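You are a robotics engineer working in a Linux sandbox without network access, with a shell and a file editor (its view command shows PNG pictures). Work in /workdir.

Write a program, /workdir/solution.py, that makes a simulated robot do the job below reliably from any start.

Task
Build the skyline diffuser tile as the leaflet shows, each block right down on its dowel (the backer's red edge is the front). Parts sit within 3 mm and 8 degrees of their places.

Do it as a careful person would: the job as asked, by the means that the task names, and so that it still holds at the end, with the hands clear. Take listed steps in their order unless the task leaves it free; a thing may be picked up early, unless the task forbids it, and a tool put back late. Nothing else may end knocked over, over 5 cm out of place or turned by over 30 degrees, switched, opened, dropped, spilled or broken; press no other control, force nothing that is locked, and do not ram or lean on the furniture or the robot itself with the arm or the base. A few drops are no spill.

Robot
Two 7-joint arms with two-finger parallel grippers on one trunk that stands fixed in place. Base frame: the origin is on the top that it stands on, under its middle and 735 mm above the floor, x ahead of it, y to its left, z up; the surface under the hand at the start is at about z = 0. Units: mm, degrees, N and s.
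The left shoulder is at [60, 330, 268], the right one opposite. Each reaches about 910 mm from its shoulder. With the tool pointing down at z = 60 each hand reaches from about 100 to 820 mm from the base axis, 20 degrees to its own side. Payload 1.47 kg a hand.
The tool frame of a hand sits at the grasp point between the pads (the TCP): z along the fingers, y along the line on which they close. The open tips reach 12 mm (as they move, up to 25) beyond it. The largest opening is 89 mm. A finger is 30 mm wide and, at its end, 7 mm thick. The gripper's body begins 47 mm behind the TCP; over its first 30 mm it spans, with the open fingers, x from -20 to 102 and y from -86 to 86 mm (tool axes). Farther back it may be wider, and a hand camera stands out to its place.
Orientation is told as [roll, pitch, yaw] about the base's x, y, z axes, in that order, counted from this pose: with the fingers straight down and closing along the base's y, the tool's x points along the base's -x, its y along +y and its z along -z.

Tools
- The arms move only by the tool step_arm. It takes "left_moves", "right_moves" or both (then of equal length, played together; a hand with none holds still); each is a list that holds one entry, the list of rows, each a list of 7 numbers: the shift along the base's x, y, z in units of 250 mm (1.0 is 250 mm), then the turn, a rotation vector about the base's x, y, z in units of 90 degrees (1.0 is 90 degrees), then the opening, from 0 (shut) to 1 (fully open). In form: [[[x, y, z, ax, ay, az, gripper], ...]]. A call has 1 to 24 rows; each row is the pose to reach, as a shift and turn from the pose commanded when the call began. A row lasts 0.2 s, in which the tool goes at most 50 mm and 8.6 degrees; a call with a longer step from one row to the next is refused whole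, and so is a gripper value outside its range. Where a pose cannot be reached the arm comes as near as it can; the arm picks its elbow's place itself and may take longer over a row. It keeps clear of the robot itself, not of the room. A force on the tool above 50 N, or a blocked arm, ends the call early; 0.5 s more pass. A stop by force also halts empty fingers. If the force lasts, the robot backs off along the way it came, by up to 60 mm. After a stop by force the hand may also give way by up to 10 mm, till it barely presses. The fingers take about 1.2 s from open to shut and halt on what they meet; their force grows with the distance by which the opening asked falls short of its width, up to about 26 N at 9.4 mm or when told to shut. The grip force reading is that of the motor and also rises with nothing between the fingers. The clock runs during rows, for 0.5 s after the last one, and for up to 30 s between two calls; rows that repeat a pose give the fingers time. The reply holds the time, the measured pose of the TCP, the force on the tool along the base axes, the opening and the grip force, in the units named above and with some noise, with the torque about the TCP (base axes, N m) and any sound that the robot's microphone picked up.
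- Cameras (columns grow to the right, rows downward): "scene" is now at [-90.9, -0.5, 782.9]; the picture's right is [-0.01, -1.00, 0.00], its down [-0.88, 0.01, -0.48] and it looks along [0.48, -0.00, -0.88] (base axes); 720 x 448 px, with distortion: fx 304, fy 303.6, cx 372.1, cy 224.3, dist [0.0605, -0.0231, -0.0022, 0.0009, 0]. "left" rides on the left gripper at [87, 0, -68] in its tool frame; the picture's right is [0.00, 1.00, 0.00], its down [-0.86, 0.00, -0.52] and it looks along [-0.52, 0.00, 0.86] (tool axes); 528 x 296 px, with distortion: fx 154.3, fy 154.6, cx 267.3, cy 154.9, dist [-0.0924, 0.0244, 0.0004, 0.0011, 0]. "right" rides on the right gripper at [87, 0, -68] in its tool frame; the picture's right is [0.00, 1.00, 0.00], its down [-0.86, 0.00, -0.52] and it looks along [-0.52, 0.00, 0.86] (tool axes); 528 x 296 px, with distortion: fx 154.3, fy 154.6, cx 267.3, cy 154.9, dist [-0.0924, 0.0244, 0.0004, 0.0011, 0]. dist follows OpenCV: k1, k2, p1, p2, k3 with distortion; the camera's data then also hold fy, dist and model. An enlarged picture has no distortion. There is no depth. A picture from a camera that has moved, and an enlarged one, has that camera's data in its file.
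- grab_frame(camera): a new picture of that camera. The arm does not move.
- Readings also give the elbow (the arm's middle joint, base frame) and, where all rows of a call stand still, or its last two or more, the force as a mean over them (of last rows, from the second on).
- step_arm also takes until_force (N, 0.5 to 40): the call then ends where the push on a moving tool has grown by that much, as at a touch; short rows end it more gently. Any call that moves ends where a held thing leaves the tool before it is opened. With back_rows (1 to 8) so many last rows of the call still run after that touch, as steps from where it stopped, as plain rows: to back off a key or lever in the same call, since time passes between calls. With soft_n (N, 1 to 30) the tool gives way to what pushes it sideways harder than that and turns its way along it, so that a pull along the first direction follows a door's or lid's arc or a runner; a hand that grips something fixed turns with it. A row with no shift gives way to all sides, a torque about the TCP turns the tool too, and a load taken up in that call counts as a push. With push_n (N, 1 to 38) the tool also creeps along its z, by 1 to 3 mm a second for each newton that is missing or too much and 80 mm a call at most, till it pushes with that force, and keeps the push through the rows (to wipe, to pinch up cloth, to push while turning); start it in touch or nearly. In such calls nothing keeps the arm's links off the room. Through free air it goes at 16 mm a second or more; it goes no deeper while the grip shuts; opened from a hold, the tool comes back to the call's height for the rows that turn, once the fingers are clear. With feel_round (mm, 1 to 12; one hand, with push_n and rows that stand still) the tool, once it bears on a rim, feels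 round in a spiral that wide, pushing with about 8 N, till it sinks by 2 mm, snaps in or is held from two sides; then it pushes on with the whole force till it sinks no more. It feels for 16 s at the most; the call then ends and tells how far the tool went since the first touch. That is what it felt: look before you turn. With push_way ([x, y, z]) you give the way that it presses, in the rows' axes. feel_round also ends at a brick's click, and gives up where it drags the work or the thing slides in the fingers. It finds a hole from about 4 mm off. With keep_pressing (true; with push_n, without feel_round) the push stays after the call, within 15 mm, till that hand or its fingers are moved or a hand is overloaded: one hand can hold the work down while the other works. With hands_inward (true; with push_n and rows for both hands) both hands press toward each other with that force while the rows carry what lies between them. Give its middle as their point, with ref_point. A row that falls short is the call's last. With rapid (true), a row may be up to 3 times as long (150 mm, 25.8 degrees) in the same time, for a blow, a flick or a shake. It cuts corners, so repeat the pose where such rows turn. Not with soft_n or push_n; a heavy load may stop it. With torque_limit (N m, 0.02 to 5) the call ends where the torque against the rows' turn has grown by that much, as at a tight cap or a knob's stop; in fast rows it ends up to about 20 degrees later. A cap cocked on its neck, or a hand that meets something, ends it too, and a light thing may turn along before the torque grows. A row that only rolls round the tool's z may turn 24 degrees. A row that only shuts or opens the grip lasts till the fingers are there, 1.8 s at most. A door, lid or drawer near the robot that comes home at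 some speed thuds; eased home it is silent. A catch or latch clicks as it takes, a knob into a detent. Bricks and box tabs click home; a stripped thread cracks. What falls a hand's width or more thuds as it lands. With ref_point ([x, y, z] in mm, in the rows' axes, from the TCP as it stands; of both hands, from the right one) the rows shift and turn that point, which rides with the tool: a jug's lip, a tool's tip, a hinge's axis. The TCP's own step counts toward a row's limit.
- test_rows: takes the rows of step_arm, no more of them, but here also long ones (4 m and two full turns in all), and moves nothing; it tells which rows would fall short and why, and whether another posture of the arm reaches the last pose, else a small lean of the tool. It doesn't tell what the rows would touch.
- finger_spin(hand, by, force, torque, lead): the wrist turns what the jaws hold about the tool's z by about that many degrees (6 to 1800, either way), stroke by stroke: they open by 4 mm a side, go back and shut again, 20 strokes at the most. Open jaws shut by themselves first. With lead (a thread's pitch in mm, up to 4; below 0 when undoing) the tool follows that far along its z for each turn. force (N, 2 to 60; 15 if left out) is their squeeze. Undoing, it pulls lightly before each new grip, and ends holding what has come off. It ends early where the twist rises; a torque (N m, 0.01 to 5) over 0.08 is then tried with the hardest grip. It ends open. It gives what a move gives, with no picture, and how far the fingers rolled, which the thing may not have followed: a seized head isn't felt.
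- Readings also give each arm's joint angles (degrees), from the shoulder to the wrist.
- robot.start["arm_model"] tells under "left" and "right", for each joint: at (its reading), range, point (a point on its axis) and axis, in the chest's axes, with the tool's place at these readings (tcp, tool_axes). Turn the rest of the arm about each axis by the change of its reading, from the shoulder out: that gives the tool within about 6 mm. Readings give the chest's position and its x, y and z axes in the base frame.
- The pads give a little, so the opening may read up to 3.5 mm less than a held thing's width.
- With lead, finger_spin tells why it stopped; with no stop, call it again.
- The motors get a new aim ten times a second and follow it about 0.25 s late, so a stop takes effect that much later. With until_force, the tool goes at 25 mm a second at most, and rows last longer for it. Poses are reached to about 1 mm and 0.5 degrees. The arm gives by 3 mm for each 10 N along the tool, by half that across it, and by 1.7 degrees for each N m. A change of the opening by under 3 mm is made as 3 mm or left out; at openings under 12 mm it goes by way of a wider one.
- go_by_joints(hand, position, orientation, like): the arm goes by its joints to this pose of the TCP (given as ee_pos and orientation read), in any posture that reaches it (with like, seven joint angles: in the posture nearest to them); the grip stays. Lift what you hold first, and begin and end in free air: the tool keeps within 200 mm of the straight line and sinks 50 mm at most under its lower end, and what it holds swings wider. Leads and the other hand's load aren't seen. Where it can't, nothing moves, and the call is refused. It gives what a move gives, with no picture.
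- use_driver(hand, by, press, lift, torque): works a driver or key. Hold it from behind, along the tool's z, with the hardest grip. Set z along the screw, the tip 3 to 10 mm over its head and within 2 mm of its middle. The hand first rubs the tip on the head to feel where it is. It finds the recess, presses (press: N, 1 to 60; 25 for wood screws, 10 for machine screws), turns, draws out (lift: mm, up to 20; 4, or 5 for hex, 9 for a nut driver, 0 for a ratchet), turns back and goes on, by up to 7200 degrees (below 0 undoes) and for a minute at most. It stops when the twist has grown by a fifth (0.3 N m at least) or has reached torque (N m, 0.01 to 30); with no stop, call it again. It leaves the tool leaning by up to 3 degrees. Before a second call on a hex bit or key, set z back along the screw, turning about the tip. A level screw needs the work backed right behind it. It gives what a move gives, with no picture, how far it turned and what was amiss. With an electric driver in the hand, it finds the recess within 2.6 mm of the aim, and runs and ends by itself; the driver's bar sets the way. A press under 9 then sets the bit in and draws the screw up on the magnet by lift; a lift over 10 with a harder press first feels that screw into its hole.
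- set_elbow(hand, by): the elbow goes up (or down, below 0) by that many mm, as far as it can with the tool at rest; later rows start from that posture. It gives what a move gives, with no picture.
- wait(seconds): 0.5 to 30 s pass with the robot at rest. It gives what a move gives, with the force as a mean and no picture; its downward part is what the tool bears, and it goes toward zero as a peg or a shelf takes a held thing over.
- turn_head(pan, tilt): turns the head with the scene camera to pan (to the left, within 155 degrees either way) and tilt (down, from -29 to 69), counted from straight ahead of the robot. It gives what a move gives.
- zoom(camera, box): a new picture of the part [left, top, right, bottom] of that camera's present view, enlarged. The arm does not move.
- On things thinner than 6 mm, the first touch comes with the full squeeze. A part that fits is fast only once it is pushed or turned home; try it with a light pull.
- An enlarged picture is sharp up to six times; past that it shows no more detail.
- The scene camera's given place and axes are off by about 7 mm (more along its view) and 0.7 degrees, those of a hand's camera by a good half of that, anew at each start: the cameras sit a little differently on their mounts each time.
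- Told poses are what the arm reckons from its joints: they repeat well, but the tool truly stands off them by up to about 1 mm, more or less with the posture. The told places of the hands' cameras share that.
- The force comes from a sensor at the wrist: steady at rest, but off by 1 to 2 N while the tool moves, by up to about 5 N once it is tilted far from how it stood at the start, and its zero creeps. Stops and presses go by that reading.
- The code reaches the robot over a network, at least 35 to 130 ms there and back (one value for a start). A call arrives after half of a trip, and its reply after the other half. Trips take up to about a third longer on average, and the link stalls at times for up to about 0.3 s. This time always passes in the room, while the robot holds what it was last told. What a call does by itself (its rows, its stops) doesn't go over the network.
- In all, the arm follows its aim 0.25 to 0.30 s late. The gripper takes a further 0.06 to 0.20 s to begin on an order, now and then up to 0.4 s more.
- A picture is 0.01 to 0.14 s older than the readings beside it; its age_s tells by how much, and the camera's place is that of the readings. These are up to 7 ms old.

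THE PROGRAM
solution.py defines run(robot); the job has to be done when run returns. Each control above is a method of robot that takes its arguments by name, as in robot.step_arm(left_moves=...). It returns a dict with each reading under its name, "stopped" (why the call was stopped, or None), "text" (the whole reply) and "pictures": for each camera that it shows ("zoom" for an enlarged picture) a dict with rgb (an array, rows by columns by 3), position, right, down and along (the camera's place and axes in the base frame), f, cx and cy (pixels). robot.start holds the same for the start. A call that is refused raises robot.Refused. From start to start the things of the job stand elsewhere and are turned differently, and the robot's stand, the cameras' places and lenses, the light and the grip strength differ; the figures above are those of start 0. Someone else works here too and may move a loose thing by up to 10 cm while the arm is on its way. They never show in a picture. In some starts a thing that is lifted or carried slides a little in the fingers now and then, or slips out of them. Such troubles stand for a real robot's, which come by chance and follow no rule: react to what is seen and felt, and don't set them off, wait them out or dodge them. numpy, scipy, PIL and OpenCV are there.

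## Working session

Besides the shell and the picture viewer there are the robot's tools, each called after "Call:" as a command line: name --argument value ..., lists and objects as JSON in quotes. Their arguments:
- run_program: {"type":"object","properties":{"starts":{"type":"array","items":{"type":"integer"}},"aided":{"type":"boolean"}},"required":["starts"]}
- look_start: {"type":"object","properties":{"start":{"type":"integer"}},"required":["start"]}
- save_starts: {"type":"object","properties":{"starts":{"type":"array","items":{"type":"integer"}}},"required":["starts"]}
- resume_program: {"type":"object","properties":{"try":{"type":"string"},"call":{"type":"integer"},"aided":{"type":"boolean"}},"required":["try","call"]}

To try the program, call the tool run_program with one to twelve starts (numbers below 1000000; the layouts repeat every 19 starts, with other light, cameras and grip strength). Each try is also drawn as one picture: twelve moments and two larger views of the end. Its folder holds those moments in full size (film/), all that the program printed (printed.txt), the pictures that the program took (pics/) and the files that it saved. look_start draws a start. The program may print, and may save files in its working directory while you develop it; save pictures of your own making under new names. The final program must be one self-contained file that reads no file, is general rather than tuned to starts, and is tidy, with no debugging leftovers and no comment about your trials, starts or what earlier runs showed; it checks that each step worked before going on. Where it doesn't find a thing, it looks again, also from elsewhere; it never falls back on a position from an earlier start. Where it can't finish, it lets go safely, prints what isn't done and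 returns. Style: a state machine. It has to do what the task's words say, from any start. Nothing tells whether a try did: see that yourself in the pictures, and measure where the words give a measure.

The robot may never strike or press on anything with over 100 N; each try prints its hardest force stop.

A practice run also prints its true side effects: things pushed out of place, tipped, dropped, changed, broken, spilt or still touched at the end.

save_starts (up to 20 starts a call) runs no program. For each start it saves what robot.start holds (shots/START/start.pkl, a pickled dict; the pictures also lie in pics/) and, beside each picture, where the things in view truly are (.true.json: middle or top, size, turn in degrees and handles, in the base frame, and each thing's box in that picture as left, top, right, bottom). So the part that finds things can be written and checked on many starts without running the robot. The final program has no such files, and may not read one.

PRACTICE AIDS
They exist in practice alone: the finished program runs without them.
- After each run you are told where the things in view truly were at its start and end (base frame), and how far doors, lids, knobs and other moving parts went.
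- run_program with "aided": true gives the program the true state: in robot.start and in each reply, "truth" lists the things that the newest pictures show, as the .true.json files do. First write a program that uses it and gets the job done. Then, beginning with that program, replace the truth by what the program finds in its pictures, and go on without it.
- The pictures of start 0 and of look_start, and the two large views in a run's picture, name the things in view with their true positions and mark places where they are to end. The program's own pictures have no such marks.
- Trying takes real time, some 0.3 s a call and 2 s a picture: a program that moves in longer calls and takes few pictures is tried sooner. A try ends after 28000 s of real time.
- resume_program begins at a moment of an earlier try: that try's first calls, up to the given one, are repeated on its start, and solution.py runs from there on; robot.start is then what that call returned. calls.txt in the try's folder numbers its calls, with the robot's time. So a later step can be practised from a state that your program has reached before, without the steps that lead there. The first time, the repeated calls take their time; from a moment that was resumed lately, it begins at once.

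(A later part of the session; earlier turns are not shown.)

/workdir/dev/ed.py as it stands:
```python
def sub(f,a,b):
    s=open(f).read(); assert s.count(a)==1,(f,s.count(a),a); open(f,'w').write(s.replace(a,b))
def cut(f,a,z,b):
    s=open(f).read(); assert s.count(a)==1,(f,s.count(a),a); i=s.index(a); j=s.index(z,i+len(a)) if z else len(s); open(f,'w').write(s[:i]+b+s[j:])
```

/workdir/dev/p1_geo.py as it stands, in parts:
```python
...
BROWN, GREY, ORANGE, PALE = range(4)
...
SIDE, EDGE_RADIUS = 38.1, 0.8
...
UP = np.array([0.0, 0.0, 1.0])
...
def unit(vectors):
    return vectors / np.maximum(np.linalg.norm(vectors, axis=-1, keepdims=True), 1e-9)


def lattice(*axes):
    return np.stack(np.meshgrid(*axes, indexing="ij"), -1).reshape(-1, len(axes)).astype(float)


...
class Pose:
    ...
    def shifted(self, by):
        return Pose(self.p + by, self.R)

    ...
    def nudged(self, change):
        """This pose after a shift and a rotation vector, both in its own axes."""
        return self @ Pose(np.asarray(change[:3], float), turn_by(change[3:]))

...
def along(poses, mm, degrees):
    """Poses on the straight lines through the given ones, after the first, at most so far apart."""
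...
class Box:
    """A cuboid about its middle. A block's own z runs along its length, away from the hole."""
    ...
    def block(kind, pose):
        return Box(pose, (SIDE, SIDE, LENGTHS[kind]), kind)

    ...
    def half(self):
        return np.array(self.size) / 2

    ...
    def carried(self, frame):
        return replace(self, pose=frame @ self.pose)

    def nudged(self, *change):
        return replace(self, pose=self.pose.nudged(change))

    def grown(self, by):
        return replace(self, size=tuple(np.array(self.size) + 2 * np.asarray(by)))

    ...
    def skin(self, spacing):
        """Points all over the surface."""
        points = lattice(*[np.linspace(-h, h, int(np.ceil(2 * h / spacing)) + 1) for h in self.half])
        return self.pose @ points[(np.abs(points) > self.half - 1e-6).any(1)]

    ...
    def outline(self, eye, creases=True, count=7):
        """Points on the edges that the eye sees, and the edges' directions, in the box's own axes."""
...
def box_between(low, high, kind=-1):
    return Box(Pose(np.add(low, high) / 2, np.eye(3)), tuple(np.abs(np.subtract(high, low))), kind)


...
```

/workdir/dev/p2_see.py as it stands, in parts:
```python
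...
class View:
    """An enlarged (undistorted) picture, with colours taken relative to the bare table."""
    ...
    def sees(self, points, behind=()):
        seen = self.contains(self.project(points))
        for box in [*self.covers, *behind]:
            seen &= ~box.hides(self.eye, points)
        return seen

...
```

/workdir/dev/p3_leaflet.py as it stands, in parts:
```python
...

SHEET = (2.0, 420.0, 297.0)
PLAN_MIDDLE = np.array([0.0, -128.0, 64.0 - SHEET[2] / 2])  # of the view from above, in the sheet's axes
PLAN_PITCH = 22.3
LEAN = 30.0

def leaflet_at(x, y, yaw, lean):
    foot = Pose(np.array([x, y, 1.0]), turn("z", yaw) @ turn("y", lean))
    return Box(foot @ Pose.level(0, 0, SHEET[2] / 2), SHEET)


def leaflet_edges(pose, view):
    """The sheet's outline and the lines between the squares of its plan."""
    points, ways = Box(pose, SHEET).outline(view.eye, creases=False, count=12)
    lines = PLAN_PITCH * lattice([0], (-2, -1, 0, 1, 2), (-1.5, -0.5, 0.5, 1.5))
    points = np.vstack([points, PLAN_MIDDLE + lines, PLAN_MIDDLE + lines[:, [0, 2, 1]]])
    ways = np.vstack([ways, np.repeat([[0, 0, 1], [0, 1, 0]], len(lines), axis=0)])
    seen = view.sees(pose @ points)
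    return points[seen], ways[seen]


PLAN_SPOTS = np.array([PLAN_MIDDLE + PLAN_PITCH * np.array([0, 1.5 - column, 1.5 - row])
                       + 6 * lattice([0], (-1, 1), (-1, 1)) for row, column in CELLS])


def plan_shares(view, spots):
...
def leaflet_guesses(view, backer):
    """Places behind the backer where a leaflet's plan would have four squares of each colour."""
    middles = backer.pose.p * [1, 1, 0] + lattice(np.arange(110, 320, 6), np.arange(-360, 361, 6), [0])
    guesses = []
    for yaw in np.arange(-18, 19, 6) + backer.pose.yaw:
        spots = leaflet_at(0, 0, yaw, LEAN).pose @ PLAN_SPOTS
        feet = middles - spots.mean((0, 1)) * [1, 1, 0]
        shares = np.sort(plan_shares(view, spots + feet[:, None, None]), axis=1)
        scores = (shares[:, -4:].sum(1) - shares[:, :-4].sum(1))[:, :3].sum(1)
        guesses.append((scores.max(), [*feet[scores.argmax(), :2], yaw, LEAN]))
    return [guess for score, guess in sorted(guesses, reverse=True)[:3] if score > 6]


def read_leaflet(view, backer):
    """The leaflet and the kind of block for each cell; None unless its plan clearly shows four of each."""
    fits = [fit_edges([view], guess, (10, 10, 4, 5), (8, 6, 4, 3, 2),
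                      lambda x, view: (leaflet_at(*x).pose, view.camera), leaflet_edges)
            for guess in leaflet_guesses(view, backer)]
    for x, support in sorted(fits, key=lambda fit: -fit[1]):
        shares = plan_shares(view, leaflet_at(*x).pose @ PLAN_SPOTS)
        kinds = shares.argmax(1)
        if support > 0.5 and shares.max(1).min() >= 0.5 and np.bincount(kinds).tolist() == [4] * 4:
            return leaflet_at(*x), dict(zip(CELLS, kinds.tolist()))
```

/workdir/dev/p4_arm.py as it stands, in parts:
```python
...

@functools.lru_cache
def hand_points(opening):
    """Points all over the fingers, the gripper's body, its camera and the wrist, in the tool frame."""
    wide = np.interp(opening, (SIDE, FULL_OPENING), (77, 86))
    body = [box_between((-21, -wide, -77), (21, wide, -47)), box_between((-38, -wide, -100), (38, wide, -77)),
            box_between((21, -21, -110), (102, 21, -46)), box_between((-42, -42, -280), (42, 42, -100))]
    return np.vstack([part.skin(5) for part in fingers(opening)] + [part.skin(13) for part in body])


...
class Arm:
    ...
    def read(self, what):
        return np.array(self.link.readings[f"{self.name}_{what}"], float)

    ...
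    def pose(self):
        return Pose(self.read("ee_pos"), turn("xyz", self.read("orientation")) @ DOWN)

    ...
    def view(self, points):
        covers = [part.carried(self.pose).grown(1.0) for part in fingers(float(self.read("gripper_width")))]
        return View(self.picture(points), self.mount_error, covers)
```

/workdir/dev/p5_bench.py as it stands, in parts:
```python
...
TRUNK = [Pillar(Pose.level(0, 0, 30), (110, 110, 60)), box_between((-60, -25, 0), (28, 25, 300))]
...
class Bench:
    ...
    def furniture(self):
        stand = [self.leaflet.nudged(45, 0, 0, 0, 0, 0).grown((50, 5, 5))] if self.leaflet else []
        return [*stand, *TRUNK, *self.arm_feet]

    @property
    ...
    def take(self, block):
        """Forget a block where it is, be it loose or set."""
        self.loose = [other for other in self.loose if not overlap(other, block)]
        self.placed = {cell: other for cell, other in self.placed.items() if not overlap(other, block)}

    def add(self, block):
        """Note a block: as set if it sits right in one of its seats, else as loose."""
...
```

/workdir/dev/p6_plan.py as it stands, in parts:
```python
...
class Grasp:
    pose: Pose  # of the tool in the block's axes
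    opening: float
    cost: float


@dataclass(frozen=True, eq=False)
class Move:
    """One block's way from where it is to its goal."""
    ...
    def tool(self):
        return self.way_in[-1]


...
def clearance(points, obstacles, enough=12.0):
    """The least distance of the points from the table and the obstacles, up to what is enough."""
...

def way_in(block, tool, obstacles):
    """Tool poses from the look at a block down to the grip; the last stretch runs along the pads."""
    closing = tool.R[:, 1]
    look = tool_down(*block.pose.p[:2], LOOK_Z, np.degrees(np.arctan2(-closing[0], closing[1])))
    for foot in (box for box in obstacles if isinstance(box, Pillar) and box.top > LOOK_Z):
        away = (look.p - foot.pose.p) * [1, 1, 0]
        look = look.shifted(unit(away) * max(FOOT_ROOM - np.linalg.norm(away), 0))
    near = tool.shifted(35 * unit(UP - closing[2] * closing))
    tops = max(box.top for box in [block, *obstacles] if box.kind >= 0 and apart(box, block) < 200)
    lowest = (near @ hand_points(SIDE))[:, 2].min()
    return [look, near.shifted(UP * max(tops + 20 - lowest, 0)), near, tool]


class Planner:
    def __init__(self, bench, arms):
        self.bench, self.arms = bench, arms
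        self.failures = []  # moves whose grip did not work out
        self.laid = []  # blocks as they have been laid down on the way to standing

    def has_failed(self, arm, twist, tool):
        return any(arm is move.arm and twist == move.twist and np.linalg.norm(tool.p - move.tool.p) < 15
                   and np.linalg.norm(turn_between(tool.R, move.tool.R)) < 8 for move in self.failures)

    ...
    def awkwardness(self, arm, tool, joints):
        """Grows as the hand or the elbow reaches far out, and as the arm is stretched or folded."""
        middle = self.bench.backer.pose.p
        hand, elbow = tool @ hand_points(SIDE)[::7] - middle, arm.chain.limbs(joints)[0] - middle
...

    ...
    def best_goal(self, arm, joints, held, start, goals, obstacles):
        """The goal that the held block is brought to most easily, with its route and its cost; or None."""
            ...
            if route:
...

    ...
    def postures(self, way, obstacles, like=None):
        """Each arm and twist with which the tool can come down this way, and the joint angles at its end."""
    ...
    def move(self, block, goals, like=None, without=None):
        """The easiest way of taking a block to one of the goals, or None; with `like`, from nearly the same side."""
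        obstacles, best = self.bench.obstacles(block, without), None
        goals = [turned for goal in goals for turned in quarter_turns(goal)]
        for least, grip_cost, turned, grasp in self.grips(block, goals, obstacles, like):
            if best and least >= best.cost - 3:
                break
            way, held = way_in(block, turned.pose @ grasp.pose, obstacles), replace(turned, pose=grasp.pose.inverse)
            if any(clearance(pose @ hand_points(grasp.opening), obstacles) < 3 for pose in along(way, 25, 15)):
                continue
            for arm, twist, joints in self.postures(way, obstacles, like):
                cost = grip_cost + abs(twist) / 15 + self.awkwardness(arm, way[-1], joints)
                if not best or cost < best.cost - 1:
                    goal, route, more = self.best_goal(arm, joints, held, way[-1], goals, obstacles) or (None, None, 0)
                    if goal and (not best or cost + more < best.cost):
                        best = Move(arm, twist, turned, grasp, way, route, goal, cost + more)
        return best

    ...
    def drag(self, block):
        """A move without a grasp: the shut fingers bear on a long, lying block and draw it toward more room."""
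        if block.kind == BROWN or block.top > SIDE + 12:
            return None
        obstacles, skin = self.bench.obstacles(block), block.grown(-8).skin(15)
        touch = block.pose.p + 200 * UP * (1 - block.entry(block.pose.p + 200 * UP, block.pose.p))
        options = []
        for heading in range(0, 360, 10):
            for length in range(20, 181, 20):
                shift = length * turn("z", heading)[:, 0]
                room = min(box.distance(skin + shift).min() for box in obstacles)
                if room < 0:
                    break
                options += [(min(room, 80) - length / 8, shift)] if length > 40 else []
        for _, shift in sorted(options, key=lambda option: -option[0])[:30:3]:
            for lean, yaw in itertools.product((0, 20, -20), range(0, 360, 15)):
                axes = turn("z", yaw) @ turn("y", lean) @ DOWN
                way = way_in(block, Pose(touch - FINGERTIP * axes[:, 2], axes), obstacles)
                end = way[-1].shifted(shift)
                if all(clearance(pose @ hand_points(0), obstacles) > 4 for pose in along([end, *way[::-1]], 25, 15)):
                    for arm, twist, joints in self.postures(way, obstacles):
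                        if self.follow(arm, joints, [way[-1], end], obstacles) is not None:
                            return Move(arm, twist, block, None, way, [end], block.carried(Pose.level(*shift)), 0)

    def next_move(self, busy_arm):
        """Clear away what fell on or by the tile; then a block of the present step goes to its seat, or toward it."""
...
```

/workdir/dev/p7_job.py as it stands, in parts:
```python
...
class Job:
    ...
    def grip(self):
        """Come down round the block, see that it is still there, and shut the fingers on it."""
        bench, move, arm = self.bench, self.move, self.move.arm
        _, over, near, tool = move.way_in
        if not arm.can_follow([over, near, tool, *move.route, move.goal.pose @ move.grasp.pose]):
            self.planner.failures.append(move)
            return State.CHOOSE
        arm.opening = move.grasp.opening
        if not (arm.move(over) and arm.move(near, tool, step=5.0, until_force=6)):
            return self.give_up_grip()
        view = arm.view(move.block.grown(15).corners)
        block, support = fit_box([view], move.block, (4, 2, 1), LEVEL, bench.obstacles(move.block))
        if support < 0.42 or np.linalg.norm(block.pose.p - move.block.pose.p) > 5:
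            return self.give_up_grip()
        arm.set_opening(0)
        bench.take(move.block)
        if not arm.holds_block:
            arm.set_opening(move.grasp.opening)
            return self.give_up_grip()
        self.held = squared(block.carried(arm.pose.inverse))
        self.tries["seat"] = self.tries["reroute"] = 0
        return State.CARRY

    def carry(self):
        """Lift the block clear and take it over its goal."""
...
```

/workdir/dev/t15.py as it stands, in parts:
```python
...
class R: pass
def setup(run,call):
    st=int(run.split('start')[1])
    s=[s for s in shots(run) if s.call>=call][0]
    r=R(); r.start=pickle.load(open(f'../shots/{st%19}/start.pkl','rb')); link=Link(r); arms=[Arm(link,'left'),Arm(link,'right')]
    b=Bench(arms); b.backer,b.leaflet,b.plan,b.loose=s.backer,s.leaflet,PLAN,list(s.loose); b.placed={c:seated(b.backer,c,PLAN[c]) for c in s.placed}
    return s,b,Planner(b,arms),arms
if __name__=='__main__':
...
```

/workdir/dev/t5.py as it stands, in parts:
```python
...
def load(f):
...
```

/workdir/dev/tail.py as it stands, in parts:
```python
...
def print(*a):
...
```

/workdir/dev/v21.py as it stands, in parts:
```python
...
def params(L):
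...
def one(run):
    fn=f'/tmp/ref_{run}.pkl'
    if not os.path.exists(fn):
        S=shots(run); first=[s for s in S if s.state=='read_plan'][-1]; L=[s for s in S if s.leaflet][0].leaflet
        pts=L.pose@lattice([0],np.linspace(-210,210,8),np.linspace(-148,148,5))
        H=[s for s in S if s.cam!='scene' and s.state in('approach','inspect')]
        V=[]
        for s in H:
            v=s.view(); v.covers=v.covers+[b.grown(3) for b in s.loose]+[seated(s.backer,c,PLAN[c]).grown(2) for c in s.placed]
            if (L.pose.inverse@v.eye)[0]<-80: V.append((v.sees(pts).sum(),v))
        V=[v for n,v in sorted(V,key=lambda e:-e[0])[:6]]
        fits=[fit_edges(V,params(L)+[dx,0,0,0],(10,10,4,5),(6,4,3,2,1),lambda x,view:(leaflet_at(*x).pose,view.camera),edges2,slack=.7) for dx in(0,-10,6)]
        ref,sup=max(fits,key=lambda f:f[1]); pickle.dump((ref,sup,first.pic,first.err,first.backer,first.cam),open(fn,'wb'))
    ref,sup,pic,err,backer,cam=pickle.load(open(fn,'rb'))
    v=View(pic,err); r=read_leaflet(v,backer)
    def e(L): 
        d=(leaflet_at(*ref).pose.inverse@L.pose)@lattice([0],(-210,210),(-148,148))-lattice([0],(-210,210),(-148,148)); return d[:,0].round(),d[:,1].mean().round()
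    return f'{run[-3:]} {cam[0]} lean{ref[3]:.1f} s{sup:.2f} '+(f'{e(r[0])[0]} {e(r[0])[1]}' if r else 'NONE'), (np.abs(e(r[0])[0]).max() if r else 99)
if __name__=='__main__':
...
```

View /tmp/a.png

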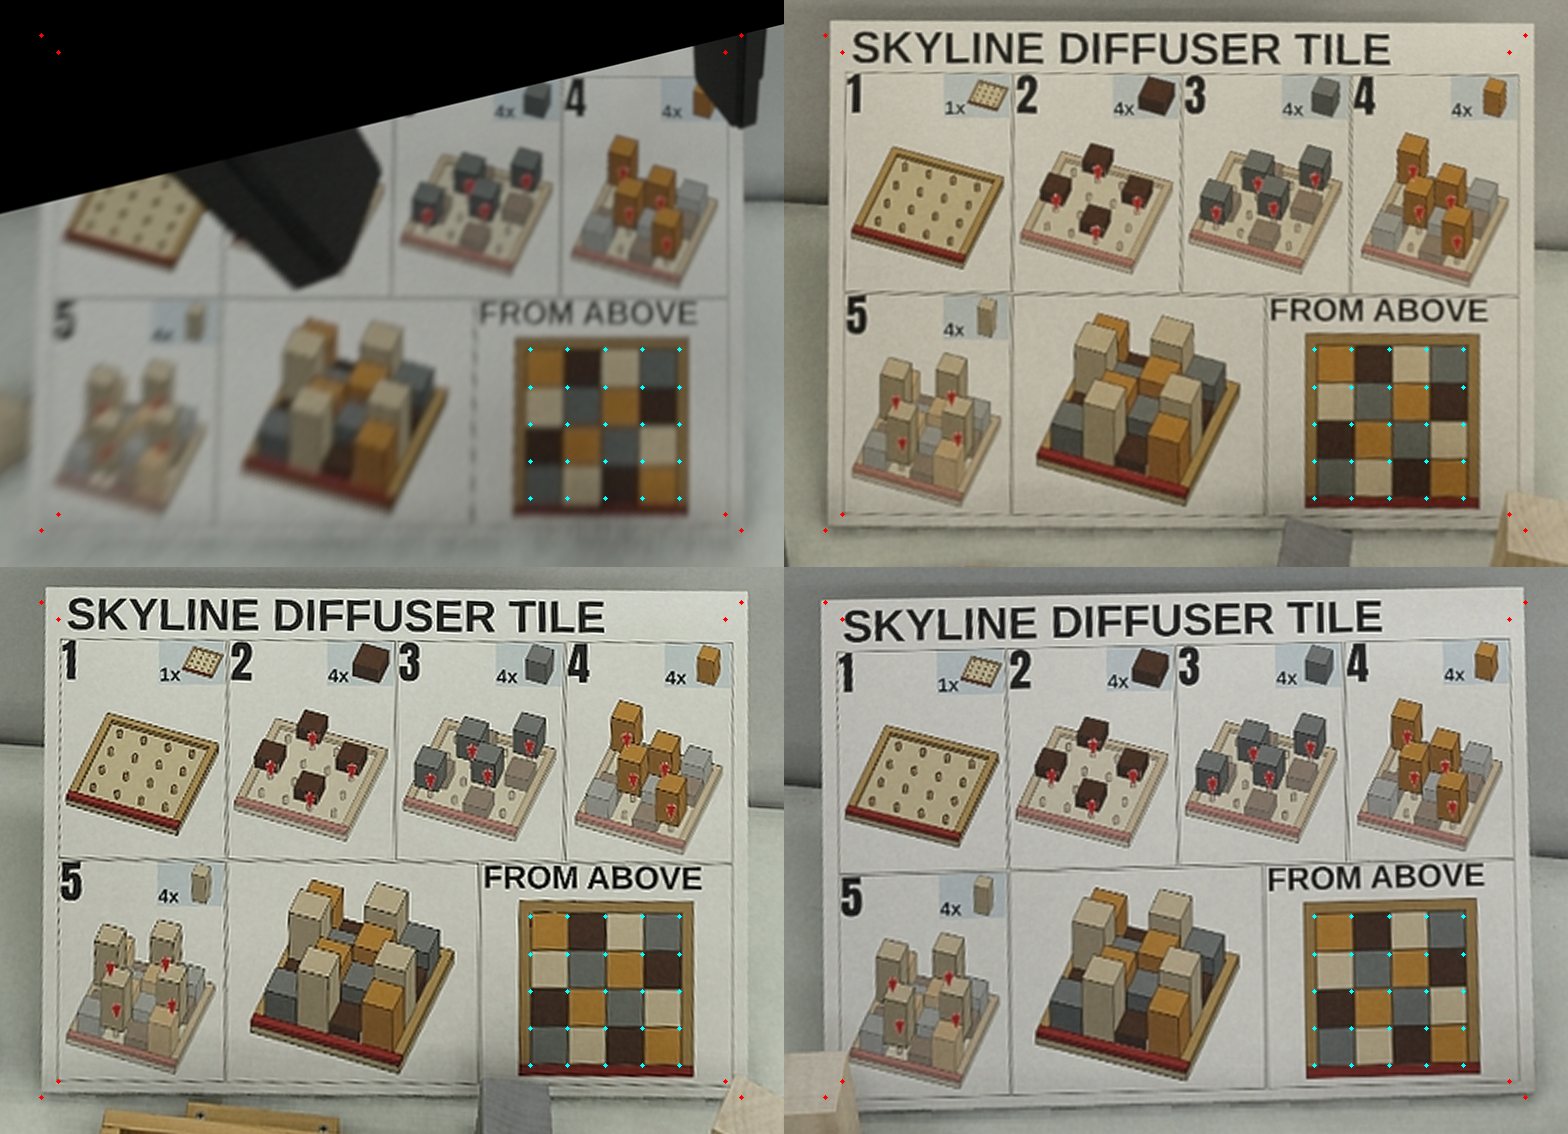

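```bash
cd /workdir/dev; mkdir -p bak/v021; cp p[0-9]_*.py bak/v021/; cat ed.py; python3 - <<'E'
import re
s=open('p3_leaflet.py').read()
s=s.replace('''SHEET = (2.0, 420.0, 297.0)
PLAN_MIDDLE = np.array([0.0, -128.0, 64.0 - SHEET[2] / 2])  # of the view from above, in the sheet's axes
PLAN_PITCH = 22.3
''','''SHEET = (2.0, 420.0, 301.0)
FRAME = np.array([201.0, 131.6])  # half the width and half the height of the frame printed round the pictures
FRAME_MIDDLE = np.array([0.0, 0.0, 138.7 - SHEET[2] / 2])  # in the sheet's axes
PLAN_MIDDLE = np.array([0.0, -126.3, 64.0 - SHEET[2] / 2])  # of the view from above, in the sheet's axes
PLAN_PITCH = 22.6
''')
old=s[s.index('def leaflet_edges'):s.index('PLAN_SPOTS =')]
new='''def leaflet_edges(pose, view):
    """The sheet's outline, the lines of its frame and those between the squares of its plan."""
    points, ways = Box(pose, SHEET).outline(view.eye, creases=False, count=12)
    plan = lattice([0], (-2, -1, 0, 1, 2), (-1.5, -0.5, 0.5, 1.5)) * PLAN_PITCH
    stretch = np.linspace(-0.9, 0.9, 10)
    upright = np.vstack([PLAN_MIDDLE + plan, FRAME_MIDDLE + lattice([0], (-1, 1), stretch) * [0, *FRAME]])
    level = np.vstack([PLAN_MIDDLE + plan[:, [0, 2, 1]], FRAME_MIDDLE + lattice([0], stretch, (-1, 0, 1)) * [0, *FRAME]])
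    points = np.vstack([points, upright, level])
    ways = np.vstack([ways, np.repeat([[0, 0, 1], [0, 1, 0]], [len(upright), len(level)], axis=0)])
    seen = view.sees(pose @ points)
    return points[seen], ways[seen]


'''
s=s.replace(old,new); open('p3_leaflet.py','w').write(s)
s=open('v21.py').read()
s=s.replace(",edges2,slack=.7) for dx in(0,-10,6)]",",leaflet_edges,slack=.7) for dx in(0,-10,6) for lean in (25,29,32)]").replace("params(L)+[dx,0,0,0]","np.r_[params(L)[:3]+[dx,0,0],lean]").replace("L=[s for s in S if s.leaflet][0].leaflet","L=[s for s in S if s.leaflet][0].leaflet")
s=s.replace("[:6]]","[:8]]")
open('v21.py','w').write(s)
E
rm /tmp/ref_*.pkl; export OMP_NUM_THREADS=1 OPENBLAS_NUM_THREADS=1; time python3 v21.py -1
```

```text
def sub(f,a,b):
    s=open(f).read(); assert s.count(a)==1,(f,s.count(a),a); open(f,'w').write(s.replace(a,b))
def cut(f,a,z,b):
    s=open(f).read(); assert s.count(a)==1,(f,s.count(a),a); i=s.index(a); j=s.index(z,i+len(a)) if z else len(s); open(f,'w').write(s[:i]+b+s[j:])
t11 s lean28.8 s0.79 [ 1. -5.  2. -4.] -1.0
rt3 s lean28.3 s0.77 [ 5.  2. -0. -3.] -1.0
rt5 s lean28.9 s0.65 [ 4. 19. 15. 30.] -2.0
rt8 s lean27.4 s0.77 [1. 3. 4. 7.] -2.0
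114 s lean28.3 s0.79 [ 1. 15.  5. 18.] -5.0
115 s lean28.3 s0.66 [  6.   0.  -7. -13.] -0.0
116 s lean28.3 s0.83 [ 2. 19.  3. 20.] -3.0
117 s lean28.0 s0.75 [ 5.  8. -6. -3.] -2.0
118 s lean29.4 s0.72 [ 9. -2.  6. -5.] 1.0
119 s lean28.1 s0.64 [ 12.  32. -12.   8.] 1.0
120 s lean27.6 s0.74 [1. 2. 4. 5.] -1.0
121 s lean27.9 s0.81 [2. 0. 3. 1.] -2.0
122 s lean29.0 s0.74 [ 3. -3.  3. -3.] -0.0
123 s lean29.2 s0.67 [ 3. -4.  2. -5.] -0.0
124 s lean28.4 s0.71 [ 3. -5.  6. -2.] 0.0
125 s lean27.9 s0.75 [1. 1. 2. 2.] -0.0
126 l lean28.6 s0.81 [-0. -1. -1. -1.] -3.0
127 s lean28.2 s0.76 [ 5.  6. -7. -6.] -2.0
128 s lean28.2 s0.80 [ 1. -2.  2. -1.] -1.0
129 s lean28.8 s0.84 [  5.  -3.  -7. -14.] -3.0
130 s lean29.6 s0.69 [  6.  -3.  -7. -17.] -1.0
131 s lean28.8 s0.97 [ 1. -5.  5. -1.] -0.0
132 s lean29.7 s0.72 [ 10.  -3.   2. -11.] 1.0
133 s lean27.7 s0.74 [ 1. 22.  6. 27.] -5.0
199 s lean25.5 s0.49 [-0. 20.  7. 27.] -0.0
200 s lean28.5 s0.77 [ 2. -3.  4. -2.] 0.0
202 r lean28.2 s0.81 [-1.  4. -3.  3.] 1.0
203 s lean28.4 s0.77 [ 4. 19. -7.  8.] -1.0
204 s lean29.1 s0.73 [ 2. -5.  2. -5.] -1.0
206 s lean32.2 s0.65 [ 10. -11.  -0. -21.] -1.0
207 s lean28.8 s0.81 [ 3. 17. -6.  8.] -2.0
208 s lean29.8 s0.60 [  3.  -9.  -6. -18.] -0.0
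155 s lean26.8 s0.72 [1. 4. 3. 5.] 1.0
159 s lean26.7 s0.67 [ 3.  8. -0.  5.] -1.0
160 s lean28.3 s0.86 [3. 0. 3. 1.] -1.0
163 s lean27.4 s0.77 [1. 2. 1. 2.] 0.0
209 s lean29.1 s0.77 [ 2. 13.  4. 15.] -3.0
210 s lean25.4 s0.63 [  6.   8. -13. -10.] 0.0
211 s lean28.7 s0.69 [ 4. 22. -1. 17.] -2.0
212 s lean28.4 s0.86 [ 4.  2. -3. -5.] -1.0
213 s lean27.2 s0.74 [-2. -1.  3.  4.] -2.0
214 s lean28.0 s0.73 [  5.  11. -10.  -5.] -1.0
215 s lean28.5 s0.83 [0. 1. 4. 4.] -2.0
216 s lean28.1 s0.81 [1. 1. 3. 2.] -1.0
217 s lean30.2 s0.67 [ 7. -0.  4. -3.] -4.0
220 s lean28.6 s0.82 [ 2. -3.  4. -1.] -1.0
224 s lean29.2 s0.82 [ 4. 13. -8.  2.] -2.0
47 [ 7.  16.  21.4 32. ]
real	1m3.384s
user	1m58.402s
sys	0m3.042s
```

```bash
cd /workdir/dev; python3 - <<'E'
from ed import *
f='p3_leaflet.py'
sub(f,'LEAN = 30.0','LEAN = 28.0')
sub(f,'np.arange(-18, 19, 6)','np.arange(-18, 19, 3)')
sub(f,'sorted(guesses, reverse=True)[:3] if','sorted(guesses, reverse=True) if')
sub(f,'(10, 10, 4, 5), (8, 6, 4, 3, 2)','(10, 10, 4, 0.3), (6, 4, 3, 2, 1.5)')
sub('v21.py',"v=View(pic,err); r=read_leaflet(v,backer)","v=View(pic,err); t0=time.time(); r=read_leaflet(v,backer); t0=time.time()-t0")
sub('v21.py',"s{sup:.2f} '","s{sup:.2f} {t0:.1f}s '")
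sub('v21.py',"(10,10,4,5),(6,4,3,2,1)","(10,10,4,.3),(6,4,3,2,1)")
sub('v21.py',"for lean in (25,29,32)]","for lean in (28,) for dyaw in (0,2,-2)]")
sub('v21.py',"+[dx,0,0],lean]","+[dx,0,dyaw],lean]")
E
rm /tmp/ref_*.pkl; export OMP_NUM_THREADS=1 OPENBLAS_NUM_THREADS=1; time python3 v21.py 5
```

```text
rt3 s lean28.3 s0.78 0.9s [3. 4. 5. 6.] -2.0
114 s lean28.3 s0.80 0.8s [2. 5. 4. 7.] -4.0
117 s lean28.0 s0.77 0.8s [ 2.  5.  8. 11.] -3.0
119 s lean28.2 s0.65 0.8s [9. 7. 6. 4.] 0.0
129 s lean27.9 s0.83 0.8s [ 4.  4. -7. -7.] -3.0
130 s lean28.5 s0.89 0.9s [2. 1. 8. 8.] -3.0
132 s lean28.2 s0.74 0.8s [ 1. -2.  9.  6.] 1.0
133 s lean28.0 s0.73 0.9s [ 1.  4. 11. 15.] -3.0
199 s lean27.8 s0.59 0.9s [-16. -15.   1.   2.] -2.0
159 s lean28.9 s0.65 0.9s [8. 2. 7. 1.] -1.0
160 s lean28.2 s0.86 0.9s [3. 3. 9. 9.] -3.0
212 s lean28.1 s0.87 0.9s [1. 3. 7. 9.] -2.0
224 s lean28.8 s0.84 0.8s [  4.  -1.  -6. -11.] -3.0
47 [ 4.   6.5  9.  16. ]
real	1m12.174s
user	2m16.813s
sys	0m2.508s
```

```bash
cd /workdir/dev; sed -n 185,495p p2_see.py
```

```text
    return right.mean() if len(right) >= 5 else 0.0


def outline_contrast(views, block, behind):
    """The contrast that most of the block's outline has at least; a shadow's is weak."""
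    contrasts = [np.zeros(1)]
    for view in views:
        points, ways = block.outline(view.eye, creases=False)
        seen = view.sees(block.pose @ points, behind)
        if seen.any():
            pixels, ahead = view.project(block.pose @ np.array([points[seen], (points + ways)[seen]]))
            contrasts.append(view.nearest_edges(pixels, unit(ahead - pixels)[:, ::-1] * [1, -1], 1.5)[1])
    return np.percentile(np.concatenate(contrasts), 33)


# ---------------------------------------------------------------- finding standing blocks

LEVEL = (10, 10, 0, 0, 0, 15)  # how far a block may be off that keeps its height and its tilt


def level_guesses(view, kind, spots, fixed, lying=False):
    """Standing or lying blocks at the spots where a patch of this kind's colour has the edges of their upper face."""
    count = 2 if lying else 8 + len(spots) // 2000
    length, height = (LENGTHS[kind], SIDE) if lying else (SIDE, LENGTHS[kind])
    spots = spots + UP * height
    spots = spots[view.sees(spots, fixed)]
    spots = spots[view.colours(spots)[:, kind]]
    ring = 9 * lattice((-1, 0, 1), (-1, 0, 1), [0])
    spots = spots[view.colours(spots[:, None] + ring)[..., kind].mean(1) > 0.6]
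    if not len(spots):
        return []
    outward = np.array([(1, 0, 0), (-1, 0, 0), (0, 1, 0), (0, -1, 0)])[:, None]
    rim = (outward + outward[..., [1, 0, 2]] * np.linspace(-0.7, 0.7, 5)[:, None]) * [length / 2, SIDE / 2, 0]
    tone = cv2.GaussianBlur(view.tone, (0, 0), max(1.0, view.pixels_per_mm(spots.mean(0))))
    yaws = np.arange(0, 180 if lying else 90, 7.5)
    scores = []
    for yaw in yaws:
        rims = [spots[:, None, None] + (rim + step * outward) @ turn("z", yaw).T for step in (-2.5, 2.5)]
        inner, outer = read_pixels(tone, view.project(np.array(rims)))
        scores.append(np.log(np.minimum(np.linalg.norm(inner - outer, axis=-1), 0.3) + 0.02).mean((1, 2)))
    best, scores = np.argmax(scores, 0), np.max(scores, 0)
    against_table = np.all([np.isinf(box.entry(view.eye, spots)) for box in fixed], axis=0)
    guesses = []
    for group in (against_table, ~against_table):
        for _ in range(count):
            n = np.where(group, scores, -np.inf).argmax()
            if group[n] and scores[n] > np.log(0.05):
                pose = Pose.level(*spots[n, :2], height / 2, yaws[best[n]])
                guesses.append(Box.block(kind, pose).nudged(0, 0, 0, 0, 90 * lying, 0))
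                scores[np.linalg.norm(spots - spots[n], axis=1) < 11] = -np.inf
    return guesses


def open_spots(area, boxes):
    spots = lattice(np.arange(*area[:2], 3), np.arange(*area[2:], 3), [0])
    for box in boxes:
        spots = spots[box.distance(spots + UP * 5) > 12]
    return spots


def rate_block(views, block, behind, reaches=(4, 2, 1), spread=LEVEL):
    """The block fitted to the views, and how well edges and colour bear it out."""
    block, support = fit_box(views, block, reaches, spread, behind)
    signs = (0.2 + colour_share(views, block, behind), 0.55 + share_shown(views, block, behind),
             0.65 + 4 * outline_contrast(views, block, behind))
    return block, support * np.minimum(signs, 1).prod()


def find_blocks(views, area, fixed, known):
    """The known blocks that are still there and others that stand in the area, each with its rating."""
    spots, guesses = open_spots(area, fixed), list(known)
    for view, kind in itertools.product(views, range(4)):
        guesses += [guess for guess in level_guesses(view, kind, spots, fixed)
                    if not any(guess.kind == other.kind and apart(guess, other) < 2 for other in guesses[len(known):])]
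    left = [rate_block(views, guess, fixed) for guess in guesses]
    found, behind = [], list(fixed)
    while left:
        merits = [score + 0.1 * (not block.upright) for block, score in left]  # a lying block can pass for standing
        block, score = left.pop(int(np.argmax(merits)))
        if score < 0.55:
            continue
        found.append((block, score))
        behind.append(block.grown(1.0))
        left = [rate_block(views, guess, behind, (3, 1.5, 1))
                if any(block.hides(view.eye, guess.skin(20)).any() for view in views) else (guess, score)
                for guess, score in left if score > 0.15 and not overlap(block, guess)]
    return found


# ---------------------------------------------------------------- finding a fallen block

class Traces:
    """Where a view has one kind's colour: +1 if nothing known accounts for it, -1 where it has not."""

    def __init__(self, view, kind, known):
        self.view = view
        hue = view.hue[::2, ::2]
        ahead = view.eye + view.rays(2.0 * np.moveaxis(np.indices(hue.shape[:2]), 0, -1)[..., ::-1])
        boxes = [TABLE, *view.covers, *known]
        ranges = np.array([box.entry(view.eye, ahead) for box in boxes])
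        alike = np.array([box.kind == kind or (box.kind < 0 and box is not TABLE) for box in boxes])[ranges.argmin(0)]
        signs = np.where(kind_colours(hue)[..., kind], np.where(alike, 0.25, 1.0), -1.0)
        self.signs = cv2.GaussianBlur(signs.astype(np.float32), (0, 0), 1.0)
        self.ranges = np.minimum(ranges.min(0), 5000).astype(np.float32)

    def at(self, points):
        """The sign at each point; zero where it is out of sight."""
        pixels = self.view.project(points)
        in_front = np.linalg.norm(points - self.view.eye, axis=-1) < read_pixels(self.ranges, pixels / 2) + 2
        return read_pixels(self.signs, pixels / 2) * (in_front & self.view.contains(pixels))


def outline_scores(traces, kind, places, turns):
    """For blocks at these places and turns, the mean area that they cover of the traces."""
    half = np.array([SIDE, SIDE, LENGTHS[kind]]) / 2
    normals = np.vstack([np.eye(3), -np.eye(3)])
    spots = lattice(*[(-0.75, -0.25, 0.25, 0.75)] * 2)
    spots = np.array([np.insert(spots, n % 3, normals[n].sum(), axis=1) for n in range(6)]) * half
    points = places[:, None, None] + np.einsum("nij,fsj->nfsi", turns, spots)
    areas = np.tile(4 * half.prod() / half, 2)
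    scores = 0.0
    for trace in traces:
        facing = np.einsum("nij,fj,ni->nf", turns, normals, unit(trace.view.eye - places))
        scores += (np.maximum(facing, 0) * areas * trace.at(points).mean(-1)).sum(1) / len(traces)
    return scores - 100 * np.maximum(np.abs(turns[:, 2]) @ half - places[:, 2], 0)


def fallen_guesses(views, kind, known, area):
    """Blocks in any pose that cover the unexplained colour best, found by trial and improvement."""
    traces = [Traces(view, kind, known) for view in views]
    spots = lattice(np.arange(*area[:2], 8), np.arange(*area[2:], 8), np.arange(15, 150, 10))
    merit = sum(trace.at(spots + offset) for trace in traces for offset in 7 * np.vstack([np.eye(3), -np.eye(3)]))
    random = np.random.default_rng(0)
    places = np.repeat(spots[np.argsort(-merit)[:150]], 2, axis=0)
    turns = Rotation.random(len(places), random_state=0).as_matrix()
    for size in np.geomspace(10, 1, 14):
        count, steps = len(places), random.normal(size=(len(places), 16, 6)) * size * np.linspace(0, 1, 16)[:, None]
        places = (places[:, None] + steps[..., :3]).reshape(-1, 3)
        turns = Rotation.from_rotvec(3 * steps[..., 3:].reshape(-1, 3), degrees=True).as_matrix() @ turns.repeat(16, 0)
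        scores = outline_scores(traces, kind, places, turns)
        best = 16 * np.arange(count) + scores.reshape(count, 16).argmax(1)
        best = best[np.argsort(-scores[best])][:max(40, int(0.8 * count))]
        places, turns, scores = places[best], turns[best], scores[best]
    guesses = []
    for place, axes in zip(places[scores > 100], turns):
        guess = Box.block(kind, Pose(place, axes))
        if all(np.abs(other.distance(guess.corners)).max() > 4 for other in guesses):
            guesses.append(guess)
    return guesses[:12]


def laid_flat(block):
    """The block exactly flat on the table, if it nearly is."""
    axis = np.abs(block.pose.R[2]).argmax()
    normal = block.pose.R[:, axis] * np.sign(block.pose.R[2, axis])
    if normal[2] < 0.995 or block.pose.p[2] > block.half[axis] + 3:
        return block
    flat = Rotation.align_vectors([UP], [normal])[0].as_matrix() @ block.pose.R
    return replace(block, pose=Pose(block.pose.p, flat).at_height(block.half[axis]))


def rests(block, known):
    """Whether the block lies on the table, on the backer's dowels or on other blocks."""
    under = [box.grown((0, 0, DOWEL_TOP_Z - PLATE_Z)) if box.top == PLATE_Z else box for box in known if box.kind >= 0]
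    points = block.skin(8)
    points = points[points[:, 2] < block.pose.p[2]]
    return block.bottom > -4 and (block.bottom < 10 or any(box.distance(points).min() < 4 for box in under))


def find_fallen(views, kind, known, area):
    """A block of this kind besides the known things, however it lies; or None."""
    spots = open_spots(area, known)
    lying = [guess for view in views for guess in level_guesses(view, kind, spots, known, lying=True)]
    fits = [rate_block(views, guess, known, (6, 4, 3, 2, 1.5), (8, 8, 8, 20, 20, 20))
            for guess in lying + fallen_guesses(views, kind, known, area)]
    solid = [box if box.kind >= 0 else box.grown(-10) for box in known]  # furniture is known with a margin
    fits = [(score, block) for block, score in fits
            if score > 0.55 and rests(block, known) and not any(overlap(box, block) for box in solid)]
    return laid_flat(max(fits, key=lambda fit: fit[0])[1]) if fits else None


def right_way_round(view, block, behind):
    """The block with its own z pointing away from the hole; None unless the view shows an end face well."""
    end = np.sign((block.pose.inverse @ view.eye)[2])
    middle = block.pose @ (UP * end * block.half[2])
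    circle = np.array([turn("z", angle)[:, 0] for angle in range(0, 360, 30)]) @ block.pose.R.T
    rings = middle + np.array([1.5, 3, 8, 10])[:, None, None] * circle
    if end * block.pose.R[:, 2] @ unit(view.eye - middle) < 0.35 or not view.sees(rings[:3], behind).all():
        return None
    light = read_pixels(view.hue[..., 0], view.project(rings))
    has_hole = np.median(light[2:]) - np.percentile(light[:2], 20) > 0.25
    return block.nudged(0, 0, 0, 0, 180, 0) if has_hole == (end > 0) else block


# ---------------------------------------------------------------- finding the backer

def bar_on_level(view, pixels, z):
    """Middle, length and facing of a red bar at this height; the facing points away from the robot."""
    points = view.onto_level(pixels, z)[:, :2]
    way = np.linalg.eigh(np.cov(points.T))[1][:, 1]
    low, high = np.percentile((points - points.mean(0)) @ way, [0.5, 99.5])
    return points.mean(0) + way * (low + high) / 2, high - low, wrap(np.degrees(np.arctan2(way[1], way[0])) - 90, 180)


def backer_edges(pose, view):
    """The backer's outline and the flanks of its dowels."""
    points, ways = Box(pose, BACKER_SIZE).outline(view.eye, creases=False, count=16)
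    points, ways = [points], [ways]
    for cell in CELLS:
        sight = (pose.inverse @ view.eye - cell_offset(cell))
        heading = np.arctan2(sight[1], sight[0])
        angles = heading + np.radians([-120, -90, -60, -20, 20, 60, 90, 120])
        heights = np.array([23.5, 18, 12, 12, 12, 12, 18, 23.5]) - BACKER_SIZE[2] / 2
        cos, sin = np.cos(angles), np.sin(angles)
        points.append(cell_offset(cell) + np.column_stack([DOWEL_RADIUS * cos, DOWEL_RADIUS * sin, heights]))
        ways.append(0.1 * np.column_stack([-sin, cos, 0 * cos]))
    points, ways = np.vstack(points), np.vstack(ways)
    seen = view.sees(pose @ points)
    return points[seen], ways[seen]


def backer_at(x, y, yaw):
    return Box(Pose.level(x, y, BACKER_SIZE[2] / 2, yaw), BACKER_SIZE)


def backer_behind_bar(view, pixels, facing):
    """The backer whose red edge this bar would be, if its length fits."""
    middle, length, yaw = bar_on_level(view, pixels, BACKER_SIZE[2] - 1)
    if abs(length - BACKER_SIZE[1]) < 20:
        return backer_at(*(middle + 85 * turn("z", yaw + facing)[:2, 0]), yaw + facing)


def onto_dowels(view, backer):
    """The backer shifted to where the view shows sixteen reddish spots in its grid."""
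    dowels = np.array([(backer.pose @ cell_offset(cell)) * [1, 1, 0] for cell in CELLS]) + UP * (PLATE_Z + 7)
    shifts = lattice(np.arange(-30, 31, 1.5), np.arange(-30, 31, 1.5), [0])
    red = cv2.GaussianBlur(view.hue[..., 1], (0, 0), 1.5 * view.pixels_per_mm(backer.pose.p))
    ring = np.array([turn("z", backer.pose.yaw + yaw)[:, 0] for yaw in range(0, 360, 45)])
    pixels = view.project(dowels + shifts[:, None])
    around = read_pixels(red, view.project(dowels[:, None] + 12 * ring + shifts[:, None, None])).max(-1)
    scores = (np.sqrt(np.clip(read_pixels(red, pixels) - around, 0, 0.1)) * view.contains(pixels)).sum(1)
    return replace(backer, pose=backer.pose.shifted(shifts[scores.argmax()]))


def calibrate(pictures, backer, doubt, mount_doubt):
    """The backer and the camera's mounting error that together explain the pictures, and their support.

    The backer may be off by `doubt`, the camera by `mount_doubt` and by three times that along its view.
    """
    def poses(x, view):
        return backer_at(*x[:3]).pose, view.told.nudged(x[3:])

    spread = np.r_[doubt, doubt, doubt / 4, mount_doubt * np.array([1, 1, 3, 0.12, 0.12, 0.12])]
    fits = []
    for depth in mount_doubt * np.array([0, 2.5, -2.5, 5, -5]):
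        views = [View(picture, [0, 0, depth, 0, 0, 0]) for picture in pictures]
        shifts = np.concatenate([(onto_dowels(view, backer).pose.p - backer.pose.p)[:2] for view in views])
        terms = np.vstack([np.hstack([np.eye(2), -view.camera.R[:2, :2]]) for view in views])
        x = np.linalg.solve(terms.T @ terms + np.diag(spread[[0, 1, 3, 4]] ** -2), terms.T @ shifts)
        first = [*backer.pose.p[:2] + x[:2], backer.pose.yaw, *x[2:], depth, 0, 0, 0]
        fits.append(fit_edges(views, first, spread, (3, 3, 2, 1.5, 1, 0.7), poses, backer_edges))
    x, support = max(fits, key=lambda fit: fit[1])
    return backer_at(*x[:3]), x[3:], support


def find_backer(picture):
    view = View(picture)
    for pixels, facing in itertools.product(view.red_bars(), (0, 180)):
        guess = backer_behind_bar(view, pixels, facing)
        if guess:
            backer, _, support = calibrate([picture], guess, 20, 7)
            if support > 0.6:
                return backer


def fit_tile(view, backer, placed):
    """The backer as this one view shows it, going by the blocks on it as well."""
    def edges(pose, view):
        shift = pose @ backer.pose.inverse
        blocks = [block.carried(shift) for block in placed]
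        points, ways = backer_edges(pose, view)
        for block in blocks:
            own, own_ways = block.outline(view.eye, creases=False)
            frame = pose.inverse @ block.pose
            points, ways = np.vstack([points, frame @ own]), np.vstack([ways, own_ways @ frame.R.T])
        seen = view.sees(pose @ points, [block.grown(-0.7) for block in blocks])
        return points[seen], ways[seen]

    x, support = fit_edges([view], [*backer.pose.p[:2], backer.pose.yaw], (0.7, 0.7, 0.2), (1.5, 1, 0.7),
                           lambda x, view: (backer_at(*x).pose, view.camera), edges)
    return backer_at(*x), support


def fit_held(view, block):
    """A held block where the view shows it between the pads, also if it has slid or swung in them."""
    def fit(slides, swings, freedom, creases=True):
        spread = (3, 0.1, freedom[0], 0.1, freedom[1], 0.1)
        starts = [block.nudged(*slide * down, 0, swing, 0) for slide in slides for swing in swings]
        return max((fit_box([view], start, (4, 2, 1, 0.7), spread, in_base_axes=False, creases=creases)
                    for start in starts), key=lambda fit: fit[1])

    down = -unit(block.pose.R[2] * [1, 0, 1])
    firm, firm_support = fit([0], [0], (0.15, 0.15), creases=False)
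    slid, slid_support = fit((0, 5, 10, 15), [0], (4, 0.15))
    swung, support = fit((0, 5, 10, 15), (0, 6, -6, 14, -14), (4, 4))
    swing = np.linalg.norm(turn_between(block.pose.R, swung.pose.R))
    if swing > 2 and support > max(firm_support, slid_support, 0.77) + 0.13:
        return swung
    if np.linalg.norm(slid.pose.p - firm.pose.p) > 2.4 and slid_support > max(firm_support, 0.6) + 0.04:
        return slid
    return firm
```

```bash
cd /workdir/dev; python3 - <<'E'
from ed import *
f='p5_bench.py'
sub(f,'''        stand = [self.leaflet.nudged(45, 0, 0, 0, 0, 0).grown((50, 5, 5))] if self.leaflet else []
        return [*stand, *TRUNK, *self.arm_feet]
''','''        return [*(stand_of(self.leaflet) if self.leaflet else []), *TRUNK, *self.arm_feet]
''')
sub('p3_leaflet.py','''def leaflet_edges(pose, view):''','''@functools.lru_cache
def stand_of(leaflet):
    """The board that bears the sheet, and its flat foot; both with a margin."""
    foot = Pose.level(*(leaflet.pose @ (UP * -leaflet.half[2]))[:2], 0, leaflet.pose.yaw)
    return leaflet.nudged(7, 0, 0, 0, 0, 0).grown((16, 5, 5)), box_between((0, -213, 0), (185, 213, 4)).carried(foot)


def leaflet_edges(pose, view):''')
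sub('p3_leaflet.py','''    level = np.vstack([PLAN_MIDDLE + plan[:, [0, 2, 1]], FRAME_MIDDLE + lattice([0], stretch, (-1, 0, 1)) * [0, *FRAME]])
''','''    level = np.vstack([PLAN_MIDDLE + plan[:, [0, 2, 1]], FRAME_MIDDLE + lattice([0], stretch, (-1, 0, 1)) * FRAME])
''')
sub('p3_leaflet.py','lattice([0], (-1, 1), stretch) * [0, *FRAME]','lattice([0], (-1, 1), stretch) * FRAME')
sub('p3_leaflet.py','FRAME = np.array([201.0, 131.6])  # half the width and half the height of the frame printed round the pictures','FRAME = np.array([0.0, 201.0, 131.6])  # half the size of the frame that is printed round the pictures')
sub('t15.py',"    return s,b,Planner","    b.leaflet=leaflet_at(*pickle.load(open(f'/tmp/ref_{run}.pkl','rb'))[0]) if os.environ.get('REF') else (lambda z:read_leaflet(View(z[2],z[3]),z[4])[0])(pickle.load(open(f'/tmp/ref_{run}.pkl','rb')))\n    return s,b,Planner")
E
python3 t16.py; REF=1 python3 t16.py
```

```text
dist to sheet 15.986456399486341 stand 0.037464660449700204
goals 48
z[-0.13 -0.23 -0.97] y[ 0.87 -0.48  0.  ] mincl -16.7 [12.0, np.float64(-1.0), np.float64(-7.5), np.float64(-16.7), np.float64(-12.0), np.float64(-14.6), np.float64(-10.9), np.float64(-6.8), np.float64(-3.9), np.float64(0.4), np.float64(3.6)]
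z[-0.24 -0.44 -0.87] y[ 0.87 -0.48  0.  ] mincl -16.9 [np.float64(11.1), np.float64(-2.8), np.float64(-11.9), np.float64(-16.9), np.float64(-15.2), np.float64(-10.9), np.float64(-7.6), np.float64(-2.9), np.float64(-0.0), np.float64(4.2)]
dist to sheet 17.50746044188757 backer 4.662650567877041
goals 96
goals 256
dist to sheet 14.79813070528273 stand -0.3190218951463919
goals 48
z[-0.24 -0.44 -0.87] y[ 0.87 -0.48  0.  ] mincl -16.9 [12.0, np.float64(-3.2), np.float64(-11.2), np.float64(-16.9), np.float64(-16.4), np.float64(-12.1), np.float64(-6.1), np.float64(-3.5), np.float64(2.7), np.float64(4.5)]
dist to sheet 13.385024199531712 backer 4.662650567877041
goals 96
goals 256
```

```bash
cd /workdir/dev; python3 - <<'E'
from ed import *
f='p6_plan.py'
cut(f,'def way_in(block, tool, obstacles):','    closing = tool.R','''def way_in(block, tool, obstacles, slanted=False):
    """Tool poses from the look at a block down to the grip. The last stretch runs along the pads.

    It is as steep as can be; slanted, it follows the leaning fingers, which takes them in under an overhang.
    """
''')
sub(f,"near = tool.shifted(35 * unit(UP - closing[2] * closing))","near = tool.shifted(-60 * tool.R[:, 2] if slanted else 35 * unit(UP - closing[2] * closing))")
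sub(f,'''class Planner:
''','''def way_is_clear(way, points, obstacles, gap):
    return all(clearance(pose @ points, obstacles) >= gap for pose in along(way, 25, 15))


class Planner:
''')
sub(f,'''            way, held = way_in(block, turned.pose @ grasp.pose, obstacles), replace(turned, pose=grasp.pose.inverse)
            if any(clearance(pose @ hand_points(grasp.opening), obstacles) < 3 for pose in along(way, 25, 15)):
                continue
            for arm, twist, joints in self.postures(way, obstacles, like):
                cost = grip_cost + abs(twist) / 15 + self.awkwardness(arm, way[-1], joints)
                if not best or cost < best.cost - 1:
                    goal, route, more = self.best_goal(arm, joints, held, way[-1], goals, obstacles) or (None, None, 0)
                    if goal and (not best or cost + more < best.cost):
                        best = Move(arm, twist, turned, grasp, way, route, goal, cost + more)
''','''            tool, held = turned.pose @ grasp.pose, replace(turned, pose=grasp.pose.inverse)
            hand = hand_points(grasp.opening)
            slanted = not way_is_clear(way_in(block, tool, obstacles), hand, obstacles, 3)
            way = way_in(block, tool, obstacles, slanted)
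            if slanted and not (way_is_clear(way, hand, obstacles, 3)
                                and way_is_clear(way[::-1], held.skin(15), obstacles, 1)):
                continue
            start = way[-2] if slanted else tool
            for arm, twist, joints in self.postures(way, obstacles, like):
                cost = grip_cost + abs(twist) / 15 + 10 * slanted + self.awkwardness(arm, tool, joints)
                if not best or cost < best.cost - 1:
                    goal, route, more = self.best_goal(arm, joints, held, start, goals, obstacles) or (None, None, 0)
                    if goal and (not best or cost + more < best.cost):
                        best = Move(arm, twist, turned, grasp, way, route, goal, cost + more, slanted)
''')
sub(f,'''    cost: float

    @property''','''    cost: float
    slanted: bool = False  # the block is first drawn out along the way in

    @property''')
sub(f,'''        """A move without a grasp: the shut fingers bear on a long, lying block and draw it toward more room."""
        if block.kind == BROWN or block.top > SIDE + 12:
''','''        """A move without a grasp: the shut fingers bear on a low block and draw it toward more room."""
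        if block.top > SIDE + 14:
''')
sub(f,"if all(clearance(pose @ hand_points(0), obstacles) > 4 for pose in along([end, *way[::-1]], 25, 15)):","if way_is_clear([*way, end], hand_points(0), obstacles, 4):")
sub('p7_job.py','''        self.tries["seat"] = self.tries["reroute"] = 0
''','''        self.tries["seat"] = self.tries["reroute"] = 0
        if move.slanted:
            arm.move(tool.shifted(UP * 4), near, step=5.0)
''')
E
cat > t18.py <<'E'
from t15 import *
def go(b,P,k):
    m=None
    for _ in range(12):
        t=time.time(); m=P.next_move(m and m.arm)
        if not m: print('none'); break
        print(round(time.time()-t,1),m.arm.name,m.twist,'drag' if m.grasp is None else '','slanted' if m.slanted else '',m.block.kind,m.block.pose.p,m.goal.pose.p,m.goal.pose.R[:,2],m.tool.R[:,2]); b.take(m.block); b.add(m.goal)
        if b.step!=k: break
s,b,P,arms=setup('024_start210',577); b.loose=[Box.block(3,Pose.level(566,179,50.8,-119))]; go(b,P,3)
s,b,P,arms=setup('024_start215',487); go(b,P,0)
E
python3 t18.py; REF=1 python3 t18.py
```

```text
none
1.1 left 0 drag  0 [411.98 155.04  19.05] [373.41 201.    19.05] [ 0.03  1.   -0.  ] [ 0.  0. -1.]
5.9 left 0   0 [373.41 201.    19.05] [ 270.   -114.06   19.05] [-0.71  0.71  0.  ] [-0. -0. -1.]
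1.5 right 0   0 [ 270.   -114.06   19.05] [145.   -64.06  12.7 ] [0. 0. 1.] [ 0.35 -0.35 -0.87]
0.3 right 0   0 [145.   -64.06  12.7 ] [350.    73.62  24.7 ] [0. 0. 1.] [ 0.  0. -1.]
none
1.1 left 0 drag  0 [411.98 155.04  19.05] [373.41 201.    19.05] [ 0.03  1.   -0.  ] [ 0.  0. -1.]
6.0 left 0   0 [373.41 201.    19.05] [ 270.   -114.06   19.05] [-0.71  0.71  0.  ] [-0. -0. -1.]
1.5 right 0   0 [ 270.   -114.06   19.05] [145.   -64.06  12.7 ] [0. 0. 1.] [ 0.35 -0.35 -0.87]
0.3 right 0   0 [145.   -64.06  12.7 ] [350.    73.62  24.7 ] [0. 0. 1.] [ 0.  0. -1.]
```

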